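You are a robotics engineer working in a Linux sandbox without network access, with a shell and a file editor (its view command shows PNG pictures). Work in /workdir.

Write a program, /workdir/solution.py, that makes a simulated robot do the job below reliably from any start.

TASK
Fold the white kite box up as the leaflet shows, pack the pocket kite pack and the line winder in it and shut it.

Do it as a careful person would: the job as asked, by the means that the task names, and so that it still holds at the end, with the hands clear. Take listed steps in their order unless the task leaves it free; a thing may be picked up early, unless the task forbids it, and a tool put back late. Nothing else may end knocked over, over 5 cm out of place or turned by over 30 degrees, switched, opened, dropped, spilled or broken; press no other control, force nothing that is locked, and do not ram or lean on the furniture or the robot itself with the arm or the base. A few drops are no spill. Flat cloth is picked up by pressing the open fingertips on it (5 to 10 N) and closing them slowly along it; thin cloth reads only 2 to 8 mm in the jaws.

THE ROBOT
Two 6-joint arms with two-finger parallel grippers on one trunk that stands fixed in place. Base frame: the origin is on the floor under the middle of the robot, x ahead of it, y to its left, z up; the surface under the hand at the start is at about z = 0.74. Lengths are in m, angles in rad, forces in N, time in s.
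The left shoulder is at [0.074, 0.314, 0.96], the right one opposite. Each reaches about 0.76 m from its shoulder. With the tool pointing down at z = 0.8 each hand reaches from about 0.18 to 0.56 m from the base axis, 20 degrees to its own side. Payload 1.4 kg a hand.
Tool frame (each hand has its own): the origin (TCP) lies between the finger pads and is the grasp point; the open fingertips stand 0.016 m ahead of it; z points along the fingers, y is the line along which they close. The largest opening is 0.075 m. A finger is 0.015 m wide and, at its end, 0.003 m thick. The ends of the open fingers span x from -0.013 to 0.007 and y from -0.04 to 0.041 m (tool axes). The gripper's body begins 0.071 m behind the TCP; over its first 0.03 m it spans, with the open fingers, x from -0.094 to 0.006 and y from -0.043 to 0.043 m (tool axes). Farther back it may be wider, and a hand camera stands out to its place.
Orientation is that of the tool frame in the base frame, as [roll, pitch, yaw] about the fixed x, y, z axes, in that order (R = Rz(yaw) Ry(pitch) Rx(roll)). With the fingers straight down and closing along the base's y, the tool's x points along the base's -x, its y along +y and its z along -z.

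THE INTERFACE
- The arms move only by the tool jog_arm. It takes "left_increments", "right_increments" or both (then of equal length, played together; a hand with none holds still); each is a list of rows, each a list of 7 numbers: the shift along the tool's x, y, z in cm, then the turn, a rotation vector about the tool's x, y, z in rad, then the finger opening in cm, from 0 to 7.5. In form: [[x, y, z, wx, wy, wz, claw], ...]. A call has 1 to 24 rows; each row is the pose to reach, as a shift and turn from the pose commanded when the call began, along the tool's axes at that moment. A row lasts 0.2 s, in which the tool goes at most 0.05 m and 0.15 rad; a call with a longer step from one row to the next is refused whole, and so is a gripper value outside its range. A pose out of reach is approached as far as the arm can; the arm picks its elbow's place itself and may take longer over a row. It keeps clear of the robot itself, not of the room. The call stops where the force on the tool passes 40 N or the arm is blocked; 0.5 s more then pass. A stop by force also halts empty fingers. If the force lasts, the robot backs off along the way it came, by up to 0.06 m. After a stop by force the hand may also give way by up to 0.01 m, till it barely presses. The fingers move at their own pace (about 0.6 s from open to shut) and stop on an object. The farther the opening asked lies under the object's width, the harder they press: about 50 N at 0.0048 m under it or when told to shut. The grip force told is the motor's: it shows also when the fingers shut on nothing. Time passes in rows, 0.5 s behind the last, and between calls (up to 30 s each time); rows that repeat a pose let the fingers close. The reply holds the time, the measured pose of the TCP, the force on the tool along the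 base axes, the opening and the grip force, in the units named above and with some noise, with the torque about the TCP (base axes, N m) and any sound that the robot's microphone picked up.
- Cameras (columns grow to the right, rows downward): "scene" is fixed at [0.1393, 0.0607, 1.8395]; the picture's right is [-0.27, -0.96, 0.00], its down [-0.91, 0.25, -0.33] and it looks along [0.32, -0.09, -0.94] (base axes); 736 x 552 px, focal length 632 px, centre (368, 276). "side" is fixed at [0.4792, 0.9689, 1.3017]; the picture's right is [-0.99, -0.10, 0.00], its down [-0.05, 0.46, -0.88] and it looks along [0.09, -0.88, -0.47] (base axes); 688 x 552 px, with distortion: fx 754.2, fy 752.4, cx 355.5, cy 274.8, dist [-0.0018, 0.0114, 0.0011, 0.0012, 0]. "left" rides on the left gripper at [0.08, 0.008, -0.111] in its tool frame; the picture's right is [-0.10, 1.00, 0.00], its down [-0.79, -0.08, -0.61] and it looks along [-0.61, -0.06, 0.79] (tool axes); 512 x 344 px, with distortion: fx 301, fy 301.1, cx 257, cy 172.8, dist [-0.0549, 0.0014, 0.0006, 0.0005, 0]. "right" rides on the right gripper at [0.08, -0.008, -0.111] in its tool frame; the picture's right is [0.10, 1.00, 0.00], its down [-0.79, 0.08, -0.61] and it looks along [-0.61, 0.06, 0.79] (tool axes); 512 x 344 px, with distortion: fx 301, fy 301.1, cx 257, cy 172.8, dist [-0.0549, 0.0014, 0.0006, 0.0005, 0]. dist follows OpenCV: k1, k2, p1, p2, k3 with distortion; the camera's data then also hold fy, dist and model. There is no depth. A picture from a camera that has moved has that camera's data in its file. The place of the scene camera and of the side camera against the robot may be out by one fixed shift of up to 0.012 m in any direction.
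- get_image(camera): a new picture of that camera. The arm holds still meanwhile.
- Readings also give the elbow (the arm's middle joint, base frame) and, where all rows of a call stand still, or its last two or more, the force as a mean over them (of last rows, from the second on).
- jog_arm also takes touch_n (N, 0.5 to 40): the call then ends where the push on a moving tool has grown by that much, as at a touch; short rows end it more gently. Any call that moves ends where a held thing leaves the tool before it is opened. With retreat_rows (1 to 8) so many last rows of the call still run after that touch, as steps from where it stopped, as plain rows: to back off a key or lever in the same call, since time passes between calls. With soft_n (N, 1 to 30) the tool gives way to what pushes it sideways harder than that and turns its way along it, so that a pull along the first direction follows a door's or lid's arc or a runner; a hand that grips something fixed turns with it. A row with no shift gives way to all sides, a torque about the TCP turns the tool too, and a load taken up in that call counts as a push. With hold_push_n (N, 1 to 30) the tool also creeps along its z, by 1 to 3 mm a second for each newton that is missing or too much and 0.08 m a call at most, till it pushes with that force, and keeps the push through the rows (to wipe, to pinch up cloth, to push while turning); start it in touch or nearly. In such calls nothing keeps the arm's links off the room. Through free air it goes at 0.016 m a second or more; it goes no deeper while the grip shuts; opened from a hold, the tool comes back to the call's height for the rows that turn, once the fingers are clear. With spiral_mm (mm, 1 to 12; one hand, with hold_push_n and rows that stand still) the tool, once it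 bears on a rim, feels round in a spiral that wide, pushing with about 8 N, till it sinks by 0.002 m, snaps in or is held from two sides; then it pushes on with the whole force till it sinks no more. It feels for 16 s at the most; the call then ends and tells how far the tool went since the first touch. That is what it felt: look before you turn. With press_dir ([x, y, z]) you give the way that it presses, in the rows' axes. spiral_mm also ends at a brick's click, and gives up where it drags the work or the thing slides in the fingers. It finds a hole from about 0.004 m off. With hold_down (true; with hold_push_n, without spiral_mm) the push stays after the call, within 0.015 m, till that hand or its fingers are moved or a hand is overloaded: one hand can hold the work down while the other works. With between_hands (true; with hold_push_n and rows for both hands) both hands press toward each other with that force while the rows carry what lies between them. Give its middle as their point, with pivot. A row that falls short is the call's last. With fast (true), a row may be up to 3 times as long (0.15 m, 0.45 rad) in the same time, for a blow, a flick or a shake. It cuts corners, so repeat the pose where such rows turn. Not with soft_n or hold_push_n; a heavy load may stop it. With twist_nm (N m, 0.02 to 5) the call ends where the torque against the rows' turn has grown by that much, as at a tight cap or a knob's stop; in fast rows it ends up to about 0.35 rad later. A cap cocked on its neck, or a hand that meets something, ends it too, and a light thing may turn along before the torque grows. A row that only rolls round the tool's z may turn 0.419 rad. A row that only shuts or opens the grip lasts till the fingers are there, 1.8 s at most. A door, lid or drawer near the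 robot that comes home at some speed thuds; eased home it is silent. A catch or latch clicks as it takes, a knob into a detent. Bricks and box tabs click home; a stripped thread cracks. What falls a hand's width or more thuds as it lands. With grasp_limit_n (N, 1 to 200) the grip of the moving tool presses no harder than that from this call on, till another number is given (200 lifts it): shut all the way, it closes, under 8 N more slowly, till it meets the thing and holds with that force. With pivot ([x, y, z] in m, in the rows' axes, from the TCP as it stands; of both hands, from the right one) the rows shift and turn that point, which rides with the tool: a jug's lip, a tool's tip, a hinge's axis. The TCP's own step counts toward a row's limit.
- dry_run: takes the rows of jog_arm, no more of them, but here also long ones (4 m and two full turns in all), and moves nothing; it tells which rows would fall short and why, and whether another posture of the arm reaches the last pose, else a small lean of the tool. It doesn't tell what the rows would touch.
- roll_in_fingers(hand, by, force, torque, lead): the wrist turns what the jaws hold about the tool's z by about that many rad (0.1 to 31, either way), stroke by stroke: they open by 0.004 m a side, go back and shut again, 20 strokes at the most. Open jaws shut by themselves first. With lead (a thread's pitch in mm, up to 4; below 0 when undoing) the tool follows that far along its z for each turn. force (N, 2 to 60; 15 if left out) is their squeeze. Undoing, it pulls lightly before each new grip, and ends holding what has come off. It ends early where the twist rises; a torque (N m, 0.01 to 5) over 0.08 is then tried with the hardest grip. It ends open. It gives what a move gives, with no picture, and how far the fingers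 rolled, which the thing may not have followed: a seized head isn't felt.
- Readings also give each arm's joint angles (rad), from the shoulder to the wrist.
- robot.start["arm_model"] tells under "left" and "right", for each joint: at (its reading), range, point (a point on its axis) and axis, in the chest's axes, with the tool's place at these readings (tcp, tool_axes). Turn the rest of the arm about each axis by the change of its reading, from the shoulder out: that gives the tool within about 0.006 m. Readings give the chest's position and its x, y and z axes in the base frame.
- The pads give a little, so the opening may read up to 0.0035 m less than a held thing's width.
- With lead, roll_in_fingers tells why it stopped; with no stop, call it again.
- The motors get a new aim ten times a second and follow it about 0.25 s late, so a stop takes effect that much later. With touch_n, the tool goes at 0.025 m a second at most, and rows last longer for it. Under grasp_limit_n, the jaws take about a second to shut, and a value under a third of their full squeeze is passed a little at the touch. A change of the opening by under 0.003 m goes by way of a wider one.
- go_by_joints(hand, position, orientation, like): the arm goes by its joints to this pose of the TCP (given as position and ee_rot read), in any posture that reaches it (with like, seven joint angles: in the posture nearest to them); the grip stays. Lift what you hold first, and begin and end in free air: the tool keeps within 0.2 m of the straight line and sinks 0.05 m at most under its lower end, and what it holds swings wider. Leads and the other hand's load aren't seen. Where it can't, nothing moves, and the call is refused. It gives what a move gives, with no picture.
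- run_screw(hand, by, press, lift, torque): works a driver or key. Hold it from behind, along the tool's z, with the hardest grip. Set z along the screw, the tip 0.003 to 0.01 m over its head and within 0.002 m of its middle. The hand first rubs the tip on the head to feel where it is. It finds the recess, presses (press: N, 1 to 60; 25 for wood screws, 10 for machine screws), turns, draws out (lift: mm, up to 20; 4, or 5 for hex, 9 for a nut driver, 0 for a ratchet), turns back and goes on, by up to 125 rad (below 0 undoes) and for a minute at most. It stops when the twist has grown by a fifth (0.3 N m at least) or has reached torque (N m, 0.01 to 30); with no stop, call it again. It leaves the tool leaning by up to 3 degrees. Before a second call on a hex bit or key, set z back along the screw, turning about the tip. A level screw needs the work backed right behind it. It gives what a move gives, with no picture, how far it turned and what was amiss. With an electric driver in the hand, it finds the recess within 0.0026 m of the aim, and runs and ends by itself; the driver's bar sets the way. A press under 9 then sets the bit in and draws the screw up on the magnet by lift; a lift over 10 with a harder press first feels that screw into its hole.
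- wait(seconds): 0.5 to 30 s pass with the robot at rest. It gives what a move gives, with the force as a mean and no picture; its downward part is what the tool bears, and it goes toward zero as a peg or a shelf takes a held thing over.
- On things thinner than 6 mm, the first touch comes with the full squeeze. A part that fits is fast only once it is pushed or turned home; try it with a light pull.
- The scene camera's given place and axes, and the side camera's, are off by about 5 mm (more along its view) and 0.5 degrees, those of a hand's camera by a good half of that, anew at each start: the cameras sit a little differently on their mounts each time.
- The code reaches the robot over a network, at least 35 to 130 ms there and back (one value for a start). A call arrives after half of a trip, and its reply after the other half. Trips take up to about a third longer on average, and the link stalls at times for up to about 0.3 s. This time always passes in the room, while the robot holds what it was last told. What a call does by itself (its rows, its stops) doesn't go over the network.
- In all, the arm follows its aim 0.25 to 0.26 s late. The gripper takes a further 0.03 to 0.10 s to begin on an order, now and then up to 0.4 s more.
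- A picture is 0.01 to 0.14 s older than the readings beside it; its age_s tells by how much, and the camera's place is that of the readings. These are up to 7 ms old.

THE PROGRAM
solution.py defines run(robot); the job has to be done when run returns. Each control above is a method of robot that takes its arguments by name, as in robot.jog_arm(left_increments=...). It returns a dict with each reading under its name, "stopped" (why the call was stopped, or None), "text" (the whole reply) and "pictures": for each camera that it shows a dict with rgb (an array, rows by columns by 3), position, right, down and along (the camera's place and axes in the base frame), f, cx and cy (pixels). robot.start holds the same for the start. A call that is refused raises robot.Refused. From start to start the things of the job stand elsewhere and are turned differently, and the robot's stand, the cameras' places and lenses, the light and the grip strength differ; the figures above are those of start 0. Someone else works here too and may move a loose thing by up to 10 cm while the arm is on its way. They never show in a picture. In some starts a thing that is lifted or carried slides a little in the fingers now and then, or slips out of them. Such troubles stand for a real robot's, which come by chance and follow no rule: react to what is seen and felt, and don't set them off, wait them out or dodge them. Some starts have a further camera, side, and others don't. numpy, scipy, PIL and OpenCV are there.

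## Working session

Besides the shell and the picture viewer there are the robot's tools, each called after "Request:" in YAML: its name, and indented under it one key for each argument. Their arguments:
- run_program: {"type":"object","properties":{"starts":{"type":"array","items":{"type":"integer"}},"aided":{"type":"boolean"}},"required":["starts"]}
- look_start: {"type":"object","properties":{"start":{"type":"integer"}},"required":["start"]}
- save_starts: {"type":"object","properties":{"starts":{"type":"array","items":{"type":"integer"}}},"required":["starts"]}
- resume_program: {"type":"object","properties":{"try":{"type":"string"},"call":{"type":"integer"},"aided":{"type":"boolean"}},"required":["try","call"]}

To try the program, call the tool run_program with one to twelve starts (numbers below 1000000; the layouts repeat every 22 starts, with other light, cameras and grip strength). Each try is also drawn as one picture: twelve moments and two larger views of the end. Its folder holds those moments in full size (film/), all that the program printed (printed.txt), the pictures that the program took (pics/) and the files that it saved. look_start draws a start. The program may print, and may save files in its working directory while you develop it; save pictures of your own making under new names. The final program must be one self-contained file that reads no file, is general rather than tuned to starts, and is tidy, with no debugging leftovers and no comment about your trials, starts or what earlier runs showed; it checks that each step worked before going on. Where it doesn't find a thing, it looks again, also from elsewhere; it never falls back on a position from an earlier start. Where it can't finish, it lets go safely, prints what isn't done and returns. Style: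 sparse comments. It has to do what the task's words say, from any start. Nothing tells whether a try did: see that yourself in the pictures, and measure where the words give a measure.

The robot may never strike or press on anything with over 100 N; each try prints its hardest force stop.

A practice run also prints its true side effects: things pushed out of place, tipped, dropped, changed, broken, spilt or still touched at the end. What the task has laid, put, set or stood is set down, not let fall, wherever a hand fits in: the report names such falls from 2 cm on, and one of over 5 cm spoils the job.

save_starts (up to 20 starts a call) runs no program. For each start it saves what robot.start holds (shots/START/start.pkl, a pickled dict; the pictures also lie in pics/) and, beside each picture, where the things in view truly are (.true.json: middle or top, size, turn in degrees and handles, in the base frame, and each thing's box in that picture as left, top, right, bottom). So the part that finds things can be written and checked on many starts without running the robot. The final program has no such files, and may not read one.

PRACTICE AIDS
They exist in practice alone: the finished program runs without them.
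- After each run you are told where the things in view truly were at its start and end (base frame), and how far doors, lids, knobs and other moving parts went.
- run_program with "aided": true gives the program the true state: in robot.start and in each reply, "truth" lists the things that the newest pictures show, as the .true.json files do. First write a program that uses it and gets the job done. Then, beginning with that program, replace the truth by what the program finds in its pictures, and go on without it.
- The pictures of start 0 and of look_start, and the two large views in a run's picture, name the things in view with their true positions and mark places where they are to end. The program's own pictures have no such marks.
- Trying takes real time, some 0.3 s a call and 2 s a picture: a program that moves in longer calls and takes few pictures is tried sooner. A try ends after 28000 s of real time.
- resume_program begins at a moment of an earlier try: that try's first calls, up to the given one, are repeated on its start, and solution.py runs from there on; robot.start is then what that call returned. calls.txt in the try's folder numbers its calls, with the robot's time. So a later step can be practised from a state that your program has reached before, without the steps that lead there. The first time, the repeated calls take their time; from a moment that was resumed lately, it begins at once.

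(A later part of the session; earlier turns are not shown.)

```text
truly, parts that move: white kite box tuck flap turns from 90 (shut) to 0 (open) degrees: -0 at the start, -4.8 to 120.6 on the way, 88.4 at the end; white kite box left lid wing turns from 90 (shut) to 0 (open) degrees: 0 at the start, -0.7 to 161.6 on the way, 92.5 at the end; white kite box lid turns from 90 (shut) to 0 (open) degrees: -0 at the start, -41 to 91.1 on the way, 91.1 at the end; white kite box right lid wing turns from 90 (shut) to 0 (open) degrees: 0 at the start, 0 to 166 on the way, 95.2 at the end; white kite box back wall turns from 90 (shut) to 0 (open) degrees: -0 at the start, -0 to 138.5 on the way, 91.3 at the end; white kite box left back ear turns from 90 (shut) to 0 (open) degrees: 0 at the start, -1.2 to 151.5 on the way, 89.5 at the end; white kite box left outer wall turns from 90 (shut) to 0 (open) degrees: -0 at the start, -0.2 to 90.4 on the way, 89.6 at the end; white kite box left wall top turns from 90 (shut) to 0 (open) degrees: 0 at the start, -1.5 to 97.6 on the way, 80.1 at the end
The box is folded, packed and shut.

start 303: the program ran to its end; ended at 1226 s after 575 calls; force stops 0; side effects: none; picture: runs/087_start303/film.png
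truly, at the start (base frame, m): white kite box middle [0.438, 0.038, 0.741], turned -101.0 degrees; pocket kite pack middle [0.354, 0.299, 0.749], turned -7.0 degrees; white kite box inside top [0.442, 0.037, 0.743], turned -101.0 degrees; line winder middle [0.361, -0.249, 0.748], turned 6.0 degrees; white kite box right front ear middle [0.333, -0.059, 0.741], turned to -0.0 degrees (shut 90.0, open 0.0); white kite box right outer wall middle [0.415, -0.083, 0.741], turned to -0.0 degrees (shut 90.0, open 0.0); white kite box right wall top middle [0.408, -0.115, 0.741], turned to 0.0 degrees (shut 90.0, open 0.0); white kite box right inner wall middle [0.402, -0.147, 0.741], turned to 0.0 degrees (shut 90.0, open 0.0); white kite box front wall middle [0.354, 0.054, 0.741], turned to 0.0 degrees (shut 90.0, open 0.0); white kite box right back ear middle [0.499, -0.091, 0.741], turned to 0.0 degrees (shut 90.0, open 0.0); white kite box back wall middle [0.523, 0.021, 0.741], turned to -0.0 degrees (shut 90.0, open 0.0); white kite box left front ear middle [0.376, 0.166, 0.741], turned to -0.0 degrees (shut 90.0, open 0.0); white kite box right lid wing middle [0.587, -0.097, 0.741], turned to 0.0 degrees (shut 90.0, open 0.0); white kite box left outer wall middle [0.461, 0.158, 0.741], turned to -0.0 degrees (shut 90.0, open 0.0); white kite box lid middle [0.605, 0.005, 0.741], turned to -0.0 degrees (shut 90.0, open 0.0); white kite box left back ear middle [0.543, 0.134, 0.741], turned to 0.0 degrees (shut 90.0, open 0.0)
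truly, at the end (base frame, m): white kite box middle [0.41, 0.003, 0.741], turned -88.0 degrees; pocket kite pack middle [0.442, 0.001, 0.752], turned -88.0 degrees; white kite box inside top [0.414, 0.003, 0.743], turned -88.0 degrees; line winder middle [0.386, 0.005, 0.751], turned 92.0 degrees; white kite box right wall top middle [0.414, -0.087, 0.801], turned to 82.5 degrees (shut 90.0, open 0.0); white kite box left wall top middle [0.406, 0.093, 0.801], turned to 80.2 degrees (shut 90.0, open 0.0); white kite box right outer wall middle [0.414, -0.09, 0.771], turned to 89.6 degrees (shut 90.0, open 0.0); white kite box right front ear middle [0.379, -0.088, 0.772], turned to 89.6 degrees (shut 90.0, open 0.0); white kite box left outer wall middle [0.406, 0.097, 0.771], turned to 89.6 degrees (shut 90.0, open 0.0); white kite box right lid wing middle [0.414, -0.079, 0.777], turned to 89.0 degrees (shut 90.0, open 0.0); white kite box right inner wall middle [0.414, -0.083, 0.772], turned to 96.7 degrees (shut 90.0, open 0.0); white kite box left front ear middle [0.372, 0.092, 0.772], turned to 89.5 degrees (shut 90.0, open 0.0); white kite box left lid wing middle [0.407, 0.085, 0.777], turned to 90.8 degrees (shut 90.0, open 0.0); white kite box left inner wall middle [0.407, 0.089, 0.773], turned to 99.0 degrees (shut 90.0, open 0.0); white kite box right back ear middle [0.445, -0.086, 0.769], turned to 89.5 degrees (shut 90.0, open 0.0); white kite box left back ear middle [0.437, 0.094, 0.769], turned to 89.5 degrees (shut 90.0, open 0.0)
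truly, parts that move: white kite box right front ear turns from 90 (shut) to 0 (open) degrees: -0 at the start, -29.9 to 151.2 on the way, 89.6 at the end; white kite box right outer wall turns from 90 (shut) to 0 (open) degrees: -0 at the start, -0.2 to 90.4 on the way, 89.6 at the end; white kite box right wall top turns from 90 (shut) to 0 (open) degrees: 0 at the start, -1.5 to 97.9 on the way, 82.5 at the end; white kite box right inner wall turns from 90 (shut) to 0 (open) degrees: 0 at the start, -0.5 to 103.8 on the way, 96.7 at the end; white kite box front wall turns from 90 (shut) to 0 (open) degrees: 0 at the start, 0 to 149.3 on the way, 83.5 at the end; white kite box right back ear turns from 90 (shut) to 0 (open) degrees: 0 at the start, -6.1 to 147.5 on the way, 89.5 at the end; white kite box back wall turns from 90 (shut) to 0 (open) degrees: -0 at the start, -0 to 138.7 on the way, 91.3 at the end; white kite box left front ear turns from 90 (shut) to 0 (open) degrees: -0 at the start, -29.9 to 151.2 on the way, 89.5 at the end
The box is folded, packed and shut.

start 304: the program ran to its end; ended at 1214 s after 607 calls; force stops 0; side effects: none; picture: runs/087_start304/film.png
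truly, at the start (base frame, m): white kite box middle [0.372, 0.039, 0.741], turned -79.0 degrees; pocket kite pack middle [0.34, 0.377, 0.749], turned -138.0 degrees; white kite box inside top [0.376, 0.04, 0.743], turned -79.0 degrees; line winder middle [0.372, -0.349, 0.748], turned 50.0 degrees; white kite box left wall top middle [0.343, 0.192, 0.741], turned to 0.0 degrees (shut 90.0, open 0.0); white kite box left inner wall middle [0.337, 0.224, 0.741], turned to 0.0 degrees (shut 90.0, open 0.0); white kite box left outer wall middle [0.349, 0.16, 0.741], turned to -0.0 degrees (shut 90.0, open 0.0); white kite box left back ear middle [0.434, 0.168, 0.741], turned to 0.0 degrees (shut 90.0, open 0.0); white kite box left front ear middle [0.267, 0.136, 0.741], turned to -0.0 degrees (shut 90.0, open 0.0); white kite box right front ear middle [0.31, -0.089, 0.741], turned to -0.0 degrees (shut 90.0, open 0.0); white kite box right wall top middle [0.401, -0.114, 0.741], turned to 0.0 degrees (shut 90.0, open 0.0); white kite box right outer wall middle [0.394, -0.082, 0.741], turned to -0.0 degrees (shut 90.0, open 0.0); white kite box right inner wall middle [0.407, -0.146, 0.741], turned to 0.0 degrees (shut 90.0, open 0.0); white kite box left lid wing middle [0.521, 0.173, 0.741], turned to 0.0 degrees (shut 90.0, open 0.0); white kite box back wall middle [0.456, 0.055, 0.741], turned to -0.0 degrees (shut 90.0, open 0.0); white kite box front wall middle [0.288, 0.023, 0.741], turned to 0.0 degrees (shut 90.0, open 0.0)
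truly, at the end (base frame, m): white kite box middle [0.402, 0.005, 0.741], turned -88.0 degrees; pocket kite pack middle [0.434, 0.007, 0.752], turned 92.0 degrees; white kite box inside top [0.406, 0.005, 0.743], turned -88.0 degrees; line winder middle [0.378, 0.015, 0.751], turned 92.0 degrees; white kite box right wall top middle [0.406, -0.085, 0.801], turned to 81.2 degrees (shut 90.0, open 0.0); white kite box left wall top middle [0.399, 0.095, 0.801], turned to 81.8 degrees (shut 90.0, open 0.0); white kite box right outer wall middle [0.406, -0.089, 0.771], turned to 89.6 degrees (shut 90.0, open 0.0); white kite box left outer wall middle [0.399, 0.098, 0.771], turned to 89.6 degrees (shut 90.0, open 0.0); white kite box right front ear middle [0.372, -0.087, 0.772], turned to 89.5 degrees (shut 90.0, open 0.0); white kite box right inner wall middle [0.406, -0.082, 0.773], turned to 98.0 degrees (shut 90.0, open 0.0); white kite box right lid wing middle [0.406, -0.075, 0.777], turned to 95.7 degrees (shut 90.0, open 0.0); white kite box left lid wing middle [0.4, 0.086, 0.777], turned to 91.0 degrees (shut 90.0, open 0.0); white kite box left inner wall middle [0.399, 0.091, 0.772], turned to 97.5 degrees (shut 90.0, open 0.0); white kite box left front ear middle [0.365, 0.094, 0.772], turned to 89.5 degrees (shut 90.0, open 0.0); white kite box left back ear middle [0.43, 0.096, 0.769], turned to 89.5 degrees (shut 90.0, open 0.0); white kite box right back ear middle [0.437, -0.084, 0.769], turned to 89.5 degrees (shut 90.0, open 0.0)
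truly, parts that move: white kite box left wall top turns from 90 (shut) to 0 (open) degrees: 0 at the start, -3.1 to 97.2 on the way, 81.8 at the end; white kite box left inner wall turns from 90 (shut) to 0 (open) degrees: 0 at the start, 0 to 108 on the way, 97.5 at the end; white kite box left outer wall turns from 90 (shut) to 0 (open) degrees: -0 at the start, -0.5 to 90.4 on the way, 89.6 at the end; white kite box left back ear turns from 90 (shut) to 0 (open) degrees: 0 at the start, -1.2 to 148.6 on the way, 89.5 at the end; white kite box left front ear turns from 90 (shut) to 0 (open) degrees: -0 at the start, -31 to 149.9 on the way, 89.5 at the end; white kite box right front ear turns from 90 (shut) to 0 (open) degrees: -0 at the start, -31 to 147 on the way, 89.5 at the end; white kite box right wall top turns from 90 (shut) to 0 (open) degrees: 0 at the start, -2.9 to 96 on the way, 81.2 at the end; white kite box right outer wall turns from 90 (shut) to 0 (open) degrees: -0 at the start, -0.4 to 90.4 on the way, 89.6 at the end
The box is folded, packed and shut.

start 305: the program ran to its end; ended at 1202 s after 592 calls; force stops 1, the hardest at 40 N; side effects: none; picture: runs/087_start305/film.png
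truly, at the start (base frame, m): white kite box middle [0.4, 0.071, 0.741], turned -100.0 degrees; pocket kite pack middle [0.545, 0.327, 0.749], turned -54.0 degrees; white kite box inside top [0.404, 0.07, 0.743], turned -100.0 degrees; line winder middle [0.465, -0.258, 0.748], turned -38.0 degrees; white kite box right front ear middle [0.297, -0.027, 0.741], turned to -0.0 degrees (shut 90.0, open 0.0); white kite box right wall top middle [0.373, -0.083, 0.741], turned to 0.0 degrees (shut 90.0, open 0.0); white kite box right inner wall middle [0.367, -0.114, 0.741], turned to 0.0 degrees (shut 90.0, open 0.0); white kite box right outer wall middle [0.379, -0.05, 0.741], turned to -0.0 degrees (shut 90.0, open 0.0); white kite box front wall middle [0.316, 0.086, 0.741], turned to 0.0 degrees (shut 90.0, open 0.0); white kite box right back ear middle [0.464, -0.057, 0.741], turned to 0.0 degrees (shut 90.0, open 0.0); white kite box back wall middle [0.485, 0.056, 0.741], turned to -0.0 degrees (shut 90.0, open 0.0); white kite box left front ear middle [0.337, 0.199, 0.741], turned to -0.0 degrees (shut 90.0, open 0.0); white kite box right lid wing middle [0.551, -0.061, 0.741], turned to 0.0 degrees (shut 90.0, open 0.0); white kite box left inner wall middle [0.433, 0.256, 0.741], turned to 0.0 degrees (shut 90.0, open 0.0); white kite box left outer wall middle [0.422, 0.192, 0.741], turned to -0.0 degrees (shut 90.0, open 0.0); white kite box lid middle [0.568, 0.041, 0.741], turned to -0.0 degrees (shut 90.0, open 0.0)
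truly, at the end (base frame, m): white kite box middle [0.402, -0.003, 0.741], turned -89.0 degrees; pocket kite pack middle [0.433, -0.001, 0.752], turned -89.0 degrees; white kite box inside top [0.406, -0.003, 0.743], turned -89.0 degrees; line winder middle [0.377, -0.001, 0.751], turned 90.0 degrees; white kite box right wall top middle [0.403, -0.093, 0.801], turned to 81.4 degrees (shut 90.0, open 0.0); white kite box left wall top middle [0.4, 0.088, 0.801], turned to 81.3 degrees (shut 90.0, open 0.0); white kite box right outer wall middle [0.403, -0.096, 0.771], turned to 89.6 degrees (shut 90.0, open 0.0); white kite box right front ear middle [0.368, -0.093, 0.772], turned to 89.5 degrees (shut 90.0, open 0.0); white kite box right lid wing middle [0.403, -0.085, 0.777], turned to 90.4 degrees (shut 90.0, open 0.0); white kite box left outer wall middle [0.4, 0.091, 0.771], turned to 89.6 degrees (shut 90.0, open 0.0); white kite box right inner wall middle [0.403, -0.089, 0.773], turned to 97.9 degrees (shut 90.0, open 0.0); white kite box left front ear middle [0.365, 0.087, 0.772], turned to 89.5 degrees (shut 90.0, open 0.0); white kite box left inner wall middle [0.4, 0.084, 0.773], turned to 97.9 degrees (shut 90.0, open 0.0); white kite box left lid wing middle [0.401, 0.078, 0.777], turned to 92.8 degrees (shut 90.0, open 0.0); white kite box right back ear middle [0.434, -0.092, 0.769], turned to 89.5 degrees (shut 90.0, open 0.0); white kite box left back ear middle [0.431, 0.088, 0.769], turned to 89.5 degrees (shut 90.0, open 0.0)
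truly, parts that move: white kite box right front ear turns from 90 (shut) to 0 (open) degrees: -0 at the start, -29 to 149.3 on the way, 89.5 at the end; white kite box right wall top turns from 90 (shut) to 0 (open) degrees: 0 at the start, -1.2 to 98.7 on the way, 81.4 at the end; white kite box right inner wall turns from 90 (shut) to 0 (open) degrees: 0 at the start, -0.2 to 110.2 on the way, 97.9 at the end; white kite box right outer wall turns from 90 (shut) to 0 (open) degrees: -0 at the start, -0.2 to 90.4 on the way, 89.6 at the end; white kite box front wall turns from 90 (shut) to 0 (open) degrees: 0 at the start, 0 to 148.9 on the way, 83.5 at the end; white kite box right back ear turns from 90 (shut) to 0 (open) degrees: 0 at the start, -6 to 147.9 on the way, 89.5 at the end; white kite box back wall turns from 90 (shut) to 0 (open) degrees: -0 at the start, -0 to 138.7 on the way, 91.3 at the end; white kite box left front ear turns from 90 (shut) to 0 (open) degrees: -0 at the start, -29 to 148.5 on the way, 89.5 at the end
The box is folded, packed and shut.

start 306: the program ran to its end; ended at 1168 s after 567 calls; force stops 1, the hardest at 40 N; side effects: none; picture: runs/087_start306/film.png
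truly, at the start (base frame, m): white kite box middle [0.532, 0.029, 0.741], turned 152.0 degrees; pocket kite pack middle [0.459, 0.449, 0.749], turned -67.0 degrees; white kite box inside top [0.53, 0.025, 0.743], turned 152.0 degrees; line winder middle [0.393, -0.35, 0.748], turned -110.0 degrees; white kite box right inner wall middle [0.365, 0.116, 0.741], turned to 0.0 degrees (shut 90.0, open 0.0); white kite box right wall top middle [0.394, 0.101, 0.741], turned to 0.0 degrees (shut 90.0, open 0.0); white kite box right lid wing middle [0.36, -0.075, 0.741], turned to 0.0 degrees (shut 90.0, open 0.0); white kite box right front ear middle [0.469, 0.157, 0.741], turned to -0.0 degrees (shut 90.0, open 0.0); white kite box right outer wall middle [0.423, 0.086, 0.741], turned to -0.0 degrees (shut 90.0, open 0.0); white kite box right back ear middle [0.391, 0.007, 0.741], turned to 0.0 degrees (shut 90.0, open 0.0); white kite box tuck flap middle [0.415, -0.193, 0.741], turned to -0.0 degrees (shut 90.0, open 0.0); white kite box lid middle [0.452, -0.122, 0.741], turned to -0.0 degrees (shut 90.0, open 0.0); white kite box back wall middle [0.492, -0.047, 0.741], turned to -0.0 degrees (shut 90.0, open 0.0); white kite box front wall middle [0.571, 0.105, 0.741], turned to 0.0 degrees (shut 90.0, open 0.0); white kite box left lid wing middle [0.544, -0.171, 0.741], turned to 0.0 degrees (shut 90.0, open 0.0); white kite box left back ear middle [0.594, -0.099, 0.741], turned to 0.0 degrees (shut 90.0, open 0.0)
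truly, at the end (base frame, m): white kite box middle [0.39, -0.006, 0.741], turned -89.0 degrees; pocket kite pack middle [0.422, -0.012, 0.752], turned -89.0 degrees; white kite box inside top [0.394, -0.005, 0.743], turned -89.0 degrees; line winder middle [0.365, -0.005, 0.751], turned -90.0 degrees; white kite box right wall top middle [0.391, -0.096, 0.801], turned to 80.8 degrees (shut 90.0, open 0.0); white kite box left wall top middle [0.389, 0.085, 0.801], turned to 80.8 degrees (shut 90.0, open 0.0); white kite box right outer wall middle [0.391, -0.099, 0.771], turned to 89.6 degrees (shut 90.0, open 0.0); white kite box right front ear middle [0.356, -0.096, 0.772], turned to 89.5 degrees (shut 90.0, open 0.0); white kite box right lid wing middle [0.391, -0.087, 0.777], turned to 91.1 degrees (shut 90.0, open 0.0); white kite box right inner wall middle [0.391, -0.092, 0.773], turned to 98.4 degrees (shut 90.0, open 0.0); white kite box left outer wall middle [0.389, 0.088, 0.771], turned to 89.6 degrees (shut 90.0, open 0.0); white kite box right back ear middle [0.422, -0.095, 0.769], turned to 89.5 degrees (shut 90.0, open 0.0); white kite box left inner wall middle [0.389, 0.081, 0.773], turned to 98.5 degrees (shut 90.0, open 0.0); white kite box left lid wing middle [0.39, 0.075, 0.777], turned to 92.6 degrees (shut 90.0, open 0.0); white kite box left front ear middle [0.354, 0.084, 0.772], turned to 89.5 degrees (shut 90.0, open 0.0); white kite box left back ear middle [0.42, 0.085, 0.769], turned to 89.5 degrees (shut 90.0, open 0.0)
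truly, parts that move: white kite box right inner wall turns from 90 (shut) to 0 (open) degrees: 0 at the start, 0 to 110.1 on the way, 98.4 at the end; white kite box right wall top turns from 90 (shut) to 0 (open) degrees: 0 at the start, 0 to 98.2 on the way, 80.8 at the end; white kite box right lid wing turns from 90 (shut) to 0 (open) degrees: 0 at the start, 0 to 159.3 on the way, 91.1 at the end; white kite box right front ear turns from 90 (shut) to 0 (open) degrees: -0 at the start, -27.9 to 151.2 on the way, 89.5 at the end; white kite box right outer wall turns from 90 (shut) to 0 (open) degrees: -0 at the start, -0.2 to 90.4 on the way, 89.6 at the end; white kite box right back ear turns from 90 (shut) to 0 (open) degrees: 0 at the start, -5.9 to 145.5 on the way, 89.5 at the end; white kite box tuck flap turns from 90 (shut) to 0 (open) degrees: -0 at the start, -4.8 to 119.1 on the way, 88.3 at the end; white kite box lid turns from 90 (shut) to 0 (open) degrees: -0 at the start, -39 to 91.1 on the way, 91.1 at the end
The box is folded, packed and shut.

start 307: the program ran to its end; ended at 1264 s after 610 calls; force stops 1, the hardest at 40 N; side effects: none; picture: runs/087_start307/film.png
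truly, at the start (base frame, m): white kite box middle [0.518, 0.019, 0.741], turned 36.0 degrees; pocket kite pack middle [0.522, 0.489, 0.749], turned 27.0 degrees; white kite box inside top [0.516, 0.023, 0.743], turned 36.0 degrees; line winder middle [0.644, -0.304, 0.748], turned 152.0 degrees; white kite box tuck flap middle [0.37, 0.222, 0.741], turned to -0.0 degrees (shut 90.0, open 0.0); white kite box lid middle [0.418, 0.157, 0.741], turned to -0.0 degrees (shut 90.0, open 0.0); white kite box left lid wing middle [0.334, 0.097, 0.741], turned to 0.0 degrees (shut 90.0, open 0.0); white kite box right lid wing middle [0.501, 0.219, 0.741], turned to 0.0 degrees (shut 90.0, open 0.0); white kite box back wall middle [0.468, 0.089, 0.741], turned to -0.0 degrees (shut 90.0, open 0.0); white kite box left back ear middle [0.376, 0.02, 0.741], turned to 0.0 degrees (shut 90.0, open 0.0); white kite box right back ear middle [0.561, 0.156, 0.741], turned to 0.0 degrees (shut 90.0, open 0.0); white kite box left outer wall middle [0.419, -0.053, 0.741], turned to -0.0 degrees (shut 90.0, open 0.0); white kite box left wall top middle [0.393, -0.072, 0.741], turned to 0.0 degrees (shut 90.0, open 0.0); white kite box left inner wall middle [0.366, -0.091, 0.741], turned to 0.0 degrees (shut 90.0, open 0.0); white kite box right outer wall middle [0.618, 0.092, 0.741], turned to -0.0 degrees (shut 90.0, open 0.0); white kite box right wall top middle [0.644, 0.111, 0.741], turned to 0.0 degrees (shut 90.0, open 0.0)
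truly, at the end (base frame, m): white kite box middle [0.399, -0.003, 0.741], turned -89.0 degrees; pocket kite pack middle [0.43, -0.001, 0.752], turned -89.0 degrees; white kite box inside top [0.403, -0.003, 0.743], turned -89.0 degrees; line winder middle [0.375, -0.003, 0.751], turned -88.0 degrees; white kite box right wall top middle [0.4, -0.094, 0.801], turned to 80.9 degrees (shut 90.0, open 0.0); white kite box left wall top middle [0.398, 0.087, 0.801], turned to 80.5 degrees (shut 90.0, open 0.0); white kite box right outer wall middle [0.4, -0.097, 0.771], turned to 89.6 degrees (shut 90.0, open 0.0); white kite box right front ear middle [0.365, -0.094, 0.772], turned to 89.5 degrees (shut 90.0, open 0.0); white kite box right inner wall middle [0.4, -0.09, 0.773], turned to 98.3 degrees (shut 90.0, open 0.0); white kite box right lid wing middle [0.4, -0.084, 0.777], turned to 93.7 degrees (shut 90.0, open 0.0); white kite box right back ear middle [0.431, -0.093, 0.769], turned to 89.5 degrees (shut 90.0, open 0.0); white kite box left outer wall middle [0.398, 0.09, 0.771], turned to 89.6 degrees (shut 90.0, open 0.0); white kite box left front ear middle [0.363, 0.086, 0.772], turned to 89.5 degrees (shut 90.0, open 0.0); white kite box left lid wing middle [0.398, 0.079, 0.777], turned to 89.0 degrees (shut 90.0, open 0.0); white kite box left inner wall middle [0.398, 0.083, 0.773], turned to 98.7 degrees (shut 90.0, open 0.0); white kite box left back ear middle [0.429, 0.087, 0.769], turned to 89.5 degrees (shut 90.0, open 0.0)
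truly, parts that move: white kite box tuck flap turns from 90 (shut) to 0 (open) degrees: -0 at the start, -4.9 to 121.5 on the way, 88.3 at the end; white kite box lid turns from 90 (shut) to 0 (open) degrees: -0 at the start, -42.2 to 91.1 on the way, 91.1 at the end; white kite box left lid wing turns from 90 (shut) to 0 (open) degrees: 0 at the start, -1 to 154.4 on the way, 89 at the end; white kite box right lid wing turns from 90 (shut) to 0 (open) degrees: 0 at the start, 0 to 163.8 on the way, 93.7 at the end; white kite box back wall turns from 90 (shut) to 0 (open) degrees: -0 at the start, -0.2 to 138.6 on the way, 91.3 at the end; white kite box left back ear turns from 90 (shut) to 0 (open) degrees: 0 at the start, -5.9 to 147 on the way, 89.5 at the end; white kite box right back ear turns from 90 (shut) to 0 (open) degrees: 0 at the start, -5.9 to 150.3 on the way, 89.5 at the end; white kite box left outer wall turns from 90 (shut) to 0 (open) degrees: -0 at the start, -0.2 to 90.4 on the way, 89.6 at the end
The box is folded, packed and shut.

start 308: the program ran to its end; ended at 1187 s after 562 calls; force stops 0; side effects: none; picture: runs/087_start308/film.png
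truly, at the start (base frame, m): white kite box middle [0.506, 0.1, 0.741], turned 160.0 degrees; pocket kite pack middle [0.525, 0.366, 0.749], turned 16.0 degrees; white kite box inside top [0.505, 0.096, 0.743], turned 160.0 degrees; line winder middle [0.544, -0.248, 0.748], turned 11.0 degrees; white kite box tuck flap middle [0.42, -0.136, 0.741], turned to -0.0 degrees (shut 90.0, open 0.0); white kite box right front ear middle [0.428, 0.219, 0.741], turned to -0.0 degrees (shut 90.0, open 0.0); white kite box right inner wall middle [0.33, 0.165, 0.741], turned to 0.0 degrees (shut 90.0, open 0.0); white kite box right wall top middle [0.36, 0.154, 0.741], turned to -0.0 degrees (shut 90.0, open 0.0); white kite box lid middle [0.448, -0.06, 0.741], turned to -0.0 degrees (shut 90.0, open 0.0); white kite box right outer wall middle [0.391, 0.142, 0.741], turned to -0.0 degrees (shut 90.0, open 0.0)
truly, at the end (base frame, m): white kite box middle [0.414, -0.004, 0.741], turned -90.0 degrees; pocket kite pack middle [0.446, -0.003, 0.752], turned -90.0 degrees; white kite box inside top [0.418, -0.004, 0.743], turned -90.0 degrees; line winder middle [0.39, -0.001, 0.751], turned 90.0 degrees; white kite box right wall top middle [0.414, -0.094, 0.801], turned to 80.8 degrees (shut 90.0, open 0.0); white kite box left wall top middle [0.414, 0.086, 0.801], turned to 82.2 degrees (shut 90.0, open 0.0); white kite box right outer wall middle [0.414, -0.098, 0.771], turned to 89.6 degrees (shut 90.0, open 0.0); white kite box right front ear middle [0.379, -0.094, 0.772], turned to 89.5 degrees (shut 90.0, open 0.0); white kite box left outer wall middle [0.414, 0.089, 0.771], turned to 89.6 degrees (shut 90.0, open 0.0); white kite box right lid wing middle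 [0.414, -0.086, 0.777], turned to 89.6 degrees (shut 90.0, open 0.0); white kite box right inner wall middle [0.414, -0.091, 0.773], turned to 98.4 degrees (shut 90.0, open 0.0); white kite box left front ear middle [0.379, 0.086, 0.772], turned to 89.7 degrees (shut 90.0, open 0.0); white kite box left inner wall middle [0.414, 0.082, 0.772], turned to 97.0 degrees (shut 90.0, open 0.0); white kite box left lid wing middle [0.415, 0.077, 0.777], turned to 92.4 degrees (shut 90.0, open 0.0); white kite box right back ear middle [0.445, -0.094, 0.769], turned to 89.5 degrees (shut 90.0, open 0.0); white kite box left back ear middle [0.445, 0.086, 0.769], turned to 89.5 degrees (shut 90.0, open 0.0)
truly, parts that move: white kite box tuck flap turns from 90 (shut) to 0 (open) degrees: -0 at the start, -4.5 to 119.8 on the way, 88.4 at the end; white kite box right front ear turns from 90 (shut) to 0 (open) degrees: -0 at the start, -28.2 to 149.3 on the way, 89.5 at the end; white kite box right inner wall turns from 90 (shut) to 0 (open) degrees: 0 at the start, 0 to 109.6 on the way, 98.4 at the end; white kite box right wall top turns from 90 (shut) to 0 (open) degrees: -0 at the start, -1.4 to 99 on the way, 80.8 at the end; white kite box lid turns from 90 (shut) to 0 (open) degrees: -0 at the start, -40.2 to 91.1 on the way, 91.1 at the end; white kite box right outer wall turns from 90 (shut) to 0 (open) degrees: -0 at the start, -0.2 to 90.4 on the way, 89.6 at the end; white kite box front wall turns from 90 (shut) to 0 (open) degrees: 0 at the start, 0 to 148.8 on the way, 83.5 at the end; white kite box right back ear turns from 90 (shut) to 0 (open) degrees: 0 at the start, -5.6 to 149.8 on the way, 89.5 at the end
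The box is folded, packed and shut.

start 309: the program ran to its end; ended at 1317 s after 598 calls; force stops 0; side effects: none; picture: runs/087_start309/film.png
truly, at the start (base frame, m): white kite box middle [0.491, 0.003, 0.741], turned 115.0 degrees; pocket kite pack middle [0.455, 0.335, 0.749], turned 33.0 degrees; white kite box inside top [0.487, 0.001, 0.743], turned 115.0 degrees; line winder middle [0.341, -0.37, 0.748], turned -158.0 degrees; white kite box tuck flap middle [0.262, -0.101, 0.741], turned to -0.0 degrees (shut 90.0, open 0.0); white kite box lid middle [0.336, -0.068, 0.741], turned to -0.0 degrees (shut 90.0, open 0.0); white kite box right lid wing middle [0.292, 0.026, 0.741], turned to 0.0 degrees (shut 90.0, open 0.0); white kite box left lid wing middle [0.378, -0.162, 0.741], turned to 0.0 degrees (shut 90.0, open 0.0); white kite box back wall middle [0.412, -0.033, 0.741], turned to -0.0 degrees (shut 90.0, open 0.0); white kite box right back ear middle [0.366, 0.072, 0.741], turned to 0.0 degrees (shut 90.0, open 0.0); white kite box left back ear middle [0.462, -0.137, 0.741], turned to 0.0 degrees (shut 90.0, open 0.0); white kite box right outer wall middle [0.44, 0.115, 0.741], turned to -0.0 degrees (shut 90.0, open 0.0); white kite box right wall top middle [0.426, 0.145, 0.741], turned to 0.0 degrees (shut 90.0, open 0.0); white kite box left outer wall middle [0.542, -0.109, 0.741], turned to -0.0 degrees (shut 90.0, open 0.0); white kite box right inner wall middle [0.412, 0.174, 0.741], turned to 0.0 degrees (shut 90.0, open 0.0); white kite box left wall top middle [0.556, -0.139, 0.741], turned to 0.0 degrees (shut 90.0, open 0.0)
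truly, at the end (base frame, m): white kite box middle [0.402, -0.002, 0.741], turned -89.0 degrees; pocket kite pack middle [0.434, -0.002, 0.752], turned -89.0 degrees; white kite box inside top [0.406, -0.002, 0.743], turned -89.0 degrees; line winder middle [0.378, -0.002, 0.751], turned -91.0 degrees; white kite box right wall top middle [0.403, -0.092, 0.801], turned to 80.1 degrees (shut 90.0, open 0.0); white kite box left wall top middle [0.401, 0.088, 0.801], turned to 80.8 degrees (shut 90.0, open 0.0); white kite box right outer wall middle [0.403, -0.095, 0.771], turned to 89.6 degrees (shut 90.0, open 0.0); white kite box left outer wall middle [0.401, 0.091, 0.771], turned to 89.6 degrees (shut 90.0, open 0.0); white kite box right front ear middle [0.368, -0.093, 0.772], turned to 89.5 degrees (shut 90.0, open 0.0); white kite box left front ear middle [0.366, 0.088, 0.772], turned to 89.5 degrees (shut 90.0, open 0.0); white kite box right lid wing middle [0.404, -0.084, 0.777], turned to 91.1 degrees (shut 90.0, open 0.0); white kite box right inner wall middle [0.403, -0.088, 0.773], turned to 99.1 degrees (shut 90.0, open 0.0); white kite box left inner wall middle [0.401, 0.084, 0.773], turned to 98.4 degrees (shut 90.0, open 0.0); white kite box left lid wing middle [0.402, 0.079, 0.777], turned to 93.0 degrees (shut 90.0, open 0.0); white kite box left back ear middle [0.432, 0.088, 0.769], turned to 89.5 degrees (shut 90.0, open 0.0); white kite box right back ear middle [0.434, -0.092, 0.769], turned to 89.5 degrees (shut 90.0, open 0.0)
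truly, parts that move: white kite box tuck flap turns from 90 (shut) to 0 (open) degrees: -0 at the start, -4.5 to 120.8 on the way, 88.4 at the end; white kite box lid turns from 90 (shut) to 0 (open) degrees: -0 at the start, -42.3 to 91.1 on the way, 91 at the end; white kite box right lid wing turns from 90 (shut) to 0 (open) degrees: 0 at the start, 0 to 158.9 on the way, 91.1 at the end; white kite box left lid wing turns from 90 (shut) to 0 (open) degrees: 0 at the start, -0.2 to 161.9 on the way, 93 at the end; white kite box back wall turns from 90 (shut) to 0 (open) degrees: -0 at the start, -0.1 to 138.4 on the way, 91.3 at the end; white kite box right back ear turns from 90 (shut) to 0 (open) degrees: 0 at the start, -5.5 to 148.3 on the way, 89.5 at the end; white kite box left back ear turns from 90 (shut) to 0 (open) degrees: 0 at the start, -1.6 to 151.3 on the way, 89.5 at the end; white kite box right outer wall turns from 90 (shut) to 0 (open) degrees: -0 at the start, -0.2 to 90.4 on the way, 89.6 at the end
The box is folded, packed and shut.

start 310: the program ran to its end; ended at 1169 s after 570 calls; force stops 0; side effects: none; picture: runs/087_start310/film.png
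truly, at the start (base frame, m): white kite box middle [0.501, 0.173, 0.741], turned -176.0 degrees; pocket kite pack middle [0.381, 0.382, 0.749], turned -129.0 degrees; white kite box inside top [0.502, 0.169, 0.743], turned -176.0 degrees; line winder middle [0.36, -0.264, 0.748], turned -124.0 degrees; white kite box right front ear middle [0.381, 0.249, 0.741], turned to -0.0 degrees (shut 90.0, open 0.0); white kite box tuck flap middle [0.52, -0.078, 0.741], turned to -0.0 degrees (shut 90.0, open 0.0)
truly, at the end (base frame, m): white kite box middle [0.401, -0.011, 0.741], turned -90.0 degrees; pocket kite pack middle [0.433, -0.01, 0.752], turned 90.0 degrees; line winder middle [0.376, -0.009, 0.751], turned -91.0 degrees; white kite box right wall top middle [0.402, -0.102, 0.801], turned to 80.9 degrees (shut 90.0, open 0.0); white kite box left wall top middle [0.401, 0.079, 0.801], turned to 79.8 degrees (shut 90.0, open 0.0); white kite box right outer wall middle [0.402, -0.105, 0.771], turned to 89.6 degrees (shut 90.0, open 0.0); white kite box right front ear middle [0.367, -0.102, 0.772], turned to 89.5 degrees (shut 90.0, open 0.0); white kite box right lid wing middle [0.402, -0.094, 0.777], turned to 89.0 degrees (shut 90.0, open 0.0); white kite box right inner wall middle [0.402, -0.098, 0.773], turned to 98.4 degrees (shut 90.0, open 0.0); white kite box right back ear middle [0.433, -0.101, 0.769], turned to 89.5 degrees (shut 90.0, open 0.0); white kite box left outer wall middle [0.401, 0.082, 0.771], turned to 89.6 degrees (shut 90.0, open 0.0); white kite box left front ear middle [0.366, 0.079, 0.772], turned to 89.5 degrees (shut 90.0, open 0.0); white kite box left inner wall middle [0.401, 0.075, 0.773], turned to 99.4 degrees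 (shut 90.0, open 0.0); white kite box left lid wing middle [0.401, 0.07, 0.777], turned to 92.7 degrees (shut 90.0, open 0.0); white kite box left back ear middle [0.432, 0.079, 0.769], turned to 89.5 degrees (shut 90.0, open 0.0); white kite box lid middle [0.402, -0.011, 0.798], turned to 91.1 degrees (shut 90.0, open 0.0)
truly, parts that move: white kite box right front ear turns from 90 (shut) to 0 (open) degrees: -0 at the start, -28.4 to 147.5 on the way, 89.5 at the end; white kite box tuck flap turns from 90 (shut) to 0 (open) degrees: -0 at the start, -4.8 to 121.7 on the way, 88.4 at the end; white kite box front wall turns from 90 (shut) to 0 (open) degrees: 0 at the start, 0 to 148.8 on the way, 83.4 at the end; white kite box right outer wall turns from 90 (shut) to 0 (open) degrees: -0 at the start, -0.2 to 90.4 on the way, 89.6 at the end; white kite box right wall top turns from 90 (shut) to 0 (open) degrees: 0 at the start, -2.5 to 97.8 on the way, 80.9 at the end; white kite box right inner wall turns from 90 (shut) to 0 (open) degrees: 0 at the start, -0.3 to 109.6 on the way, 98.4 at the end; white kite box right back ear turns from 90 (shut) to 0 (open) degrees: 0 at the start, -5.9 to 147.7 on the way, 89.5 at the end; white kite box back wall turns from 90 (shut) to 0 (open) degrees: -0 at the start, -0 to 138.6 on the way, 91.3 at the end
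The box is folded, packed and shut.

start 311: the program ran to its end; ended at 1256 s after 594 calls; force stops 0; side effects: none; picture: runs/087_start311/film.png
truly, at the start (base frame, m): white kite box middle [0.471, -0.064, 0.741], turned -148.0 degrees; pocket kite pack middle [0.539, 0.297, 0.749], turned -88.0 degrees; white kite box inside top [0.473, -0.068, 0.743], turned -148.0 degrees; line winder middle [0.6, -0.403, 0.748], turned -120.0 degrees; white kite box front wall middle [0.425, 0.008, 0.741], turned to 0.0 degrees (shut 90.0, open 0.0); white kite box right front ear middle [0.329, -0.054, 0.741], turned to -0.0 degrees (shut 90.0, open 0.0); white kite box left front ear middle [0.523, 0.069, 0.741], turned to -0.0 degrees (shut 90.0, open 0.0); white kite box right outer wall middle [0.367, -0.13, 0.741], turned to -0.0 degrees (shut 90.0, open 0.0); white kite box right wall top middle [0.34, -0.148, 0.741], turned to 0.0 degrees (shut 90.0, open 0.0); white kite box right inner wall middle [0.312, -0.165, 0.741], turned to 0.0 degrees (shut 90.0, open 0.0); white kite box left outer wall middle [0.575, 0.002, 0.741], turned to -0.0 degrees (shut 90.0, open 0.0); white kite box left wall top middle [0.603, 0.019, 0.741], turned to 0.0 degrees (shut 90.0, open 0.0); white kite box back wall middle [0.517, -0.137, 0.741], turned to -0.0 degrees (shut 90.0, open 0.0); white kite box right back ear middle [0.42, -0.197, 0.741], turned to 0.0 degrees (shut 90.0, open 0.0); white kite box left inner wall middle [0.63, 0.036, 0.741], turned to 0.0 degrees (shut 90.0, open 0.0); white kite box left back ear middle [0.614, -0.074, 0.741], turned to 0.0 degrees (shut 90.0, open 0.0)
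truly, at the end (base frame, m): white kite box middle [0.411, -0.006, 0.741], turned -92.0 degrees; pocket kite pack middle [0.443, -0.004, 0.752], turned -92.0 degrees; white kite box inside top [0.415, -0.006, 0.743], turned -92.0 degrees; line winder middle [0.388, -0.003, 0.751], turned -90.0 degrees; white kite box right wall top middle [0.408, -0.096, 0.801], turned to 80.5 degrees (shut 90.0, open 0.0); white kite box left wall top middle [0.414, 0.084, 0.801], turned to 81.1 degrees (shut 90.0, open 0.0); white kite box right outer wall middle [0.408, -0.1, 0.771], turned to 89.6 degrees (shut 90.0, open 0.0); white kite box right front ear middle [0.373, -0.095, 0.772], turned to 89.5 degrees (shut 90.0, open 0.0); white kite box left front ear middle [0.379, 0.085, 0.772], turned to 89.7 degrees (shut 90.0, open 0.0); white kite box left outer wall middle [0.415, 0.087, 0.771], turned to 89.6 degrees (shut 90.0, open 0.0); white kite box right inner wall middle [0.409, -0.092, 0.773], turned to 98.7 degrees (shut 90.0, open 0.0); white kite box right lid wing middle [0.409, -0.087, 0.777], turned to 92.6 degrees (shut 90.0, open 0.0); white kite box left inner wall middle [0.414, 0.08, 0.773], turned to 98.2 degrees (shut 90.0, open 0.0); white kite box left lid wing middle [0.414, 0.075, 0.777], turned to 92.2 degrees (shut 90.0, open 0.0); white kite box right back ear middle [0.439, -0.097, 0.769], turned to 89.5 degrees (shut 90.0, open 0.0); white kite box left back ear middle [0.445, 0.083, 0.769], turned to 89.5 degrees (shut 90.0, open 0.0)
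truly, parts that move: white kite box front wall turns from 90 (shut) to 0 (open) degrees: 0 at the start, 0 to 148.8 on the way, 83.4 at the end; white kite box right front ear turns from 90 (shut) to 0 (open) degrees: -0 at the start, -28.7 to 149 on the way, 89.5 at the end; white kite box left front ear turns from 90 (shut) to 0 (open) degrees: -0 at the start, -28.7 to 148.9 on the way, 89.7 at the end; white kite box right outer wall turns from 90 (shut) to 0 (open) degrees: -0 at the start, -0.2 to 90.4 on the way, 89.6 at the end; white kite box right wall top turns from 90 (shut) to 0 (open) degrees: 0 at the start, -1.4 to 98.7 on the way, 80.5 at the end; white kite box right inner wall turns from 90 (shut) to 0 (open) degrees: 0 at the start, -0.4 to 109.4 on the way, 98.7 at the end; white kite box left outer wall turns from 90 (shut) to 0 (open) degrees: -0 at the start, -0.2 to 90.4 on the way, 89.6 at the end; white kite box left wall top turns from 90 (shut) to 0 (open) degrees: 0 at the start, -1.5 to 98 on the way, 81.1 at the end
The box is folded, packed and shut.
```

```bash
cd /workdir && cmp solution.py old/final_087.py && echo same
for s in 305 306 307; do grep -n -i "force\|stopped" runs/087_start$s/calls.txt | cut -c1-200 | head -3; done; head -3 runs/087_start305/calls.txt | cut -c1-200; ls runs/087_start305
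```

```text
same
1 0.8 s go_by_joints
2 2.0 s jog_arm
3 2.8 s go_by_joints
calls.txt
film
film.png
pics
printed.txt
solution.py
```

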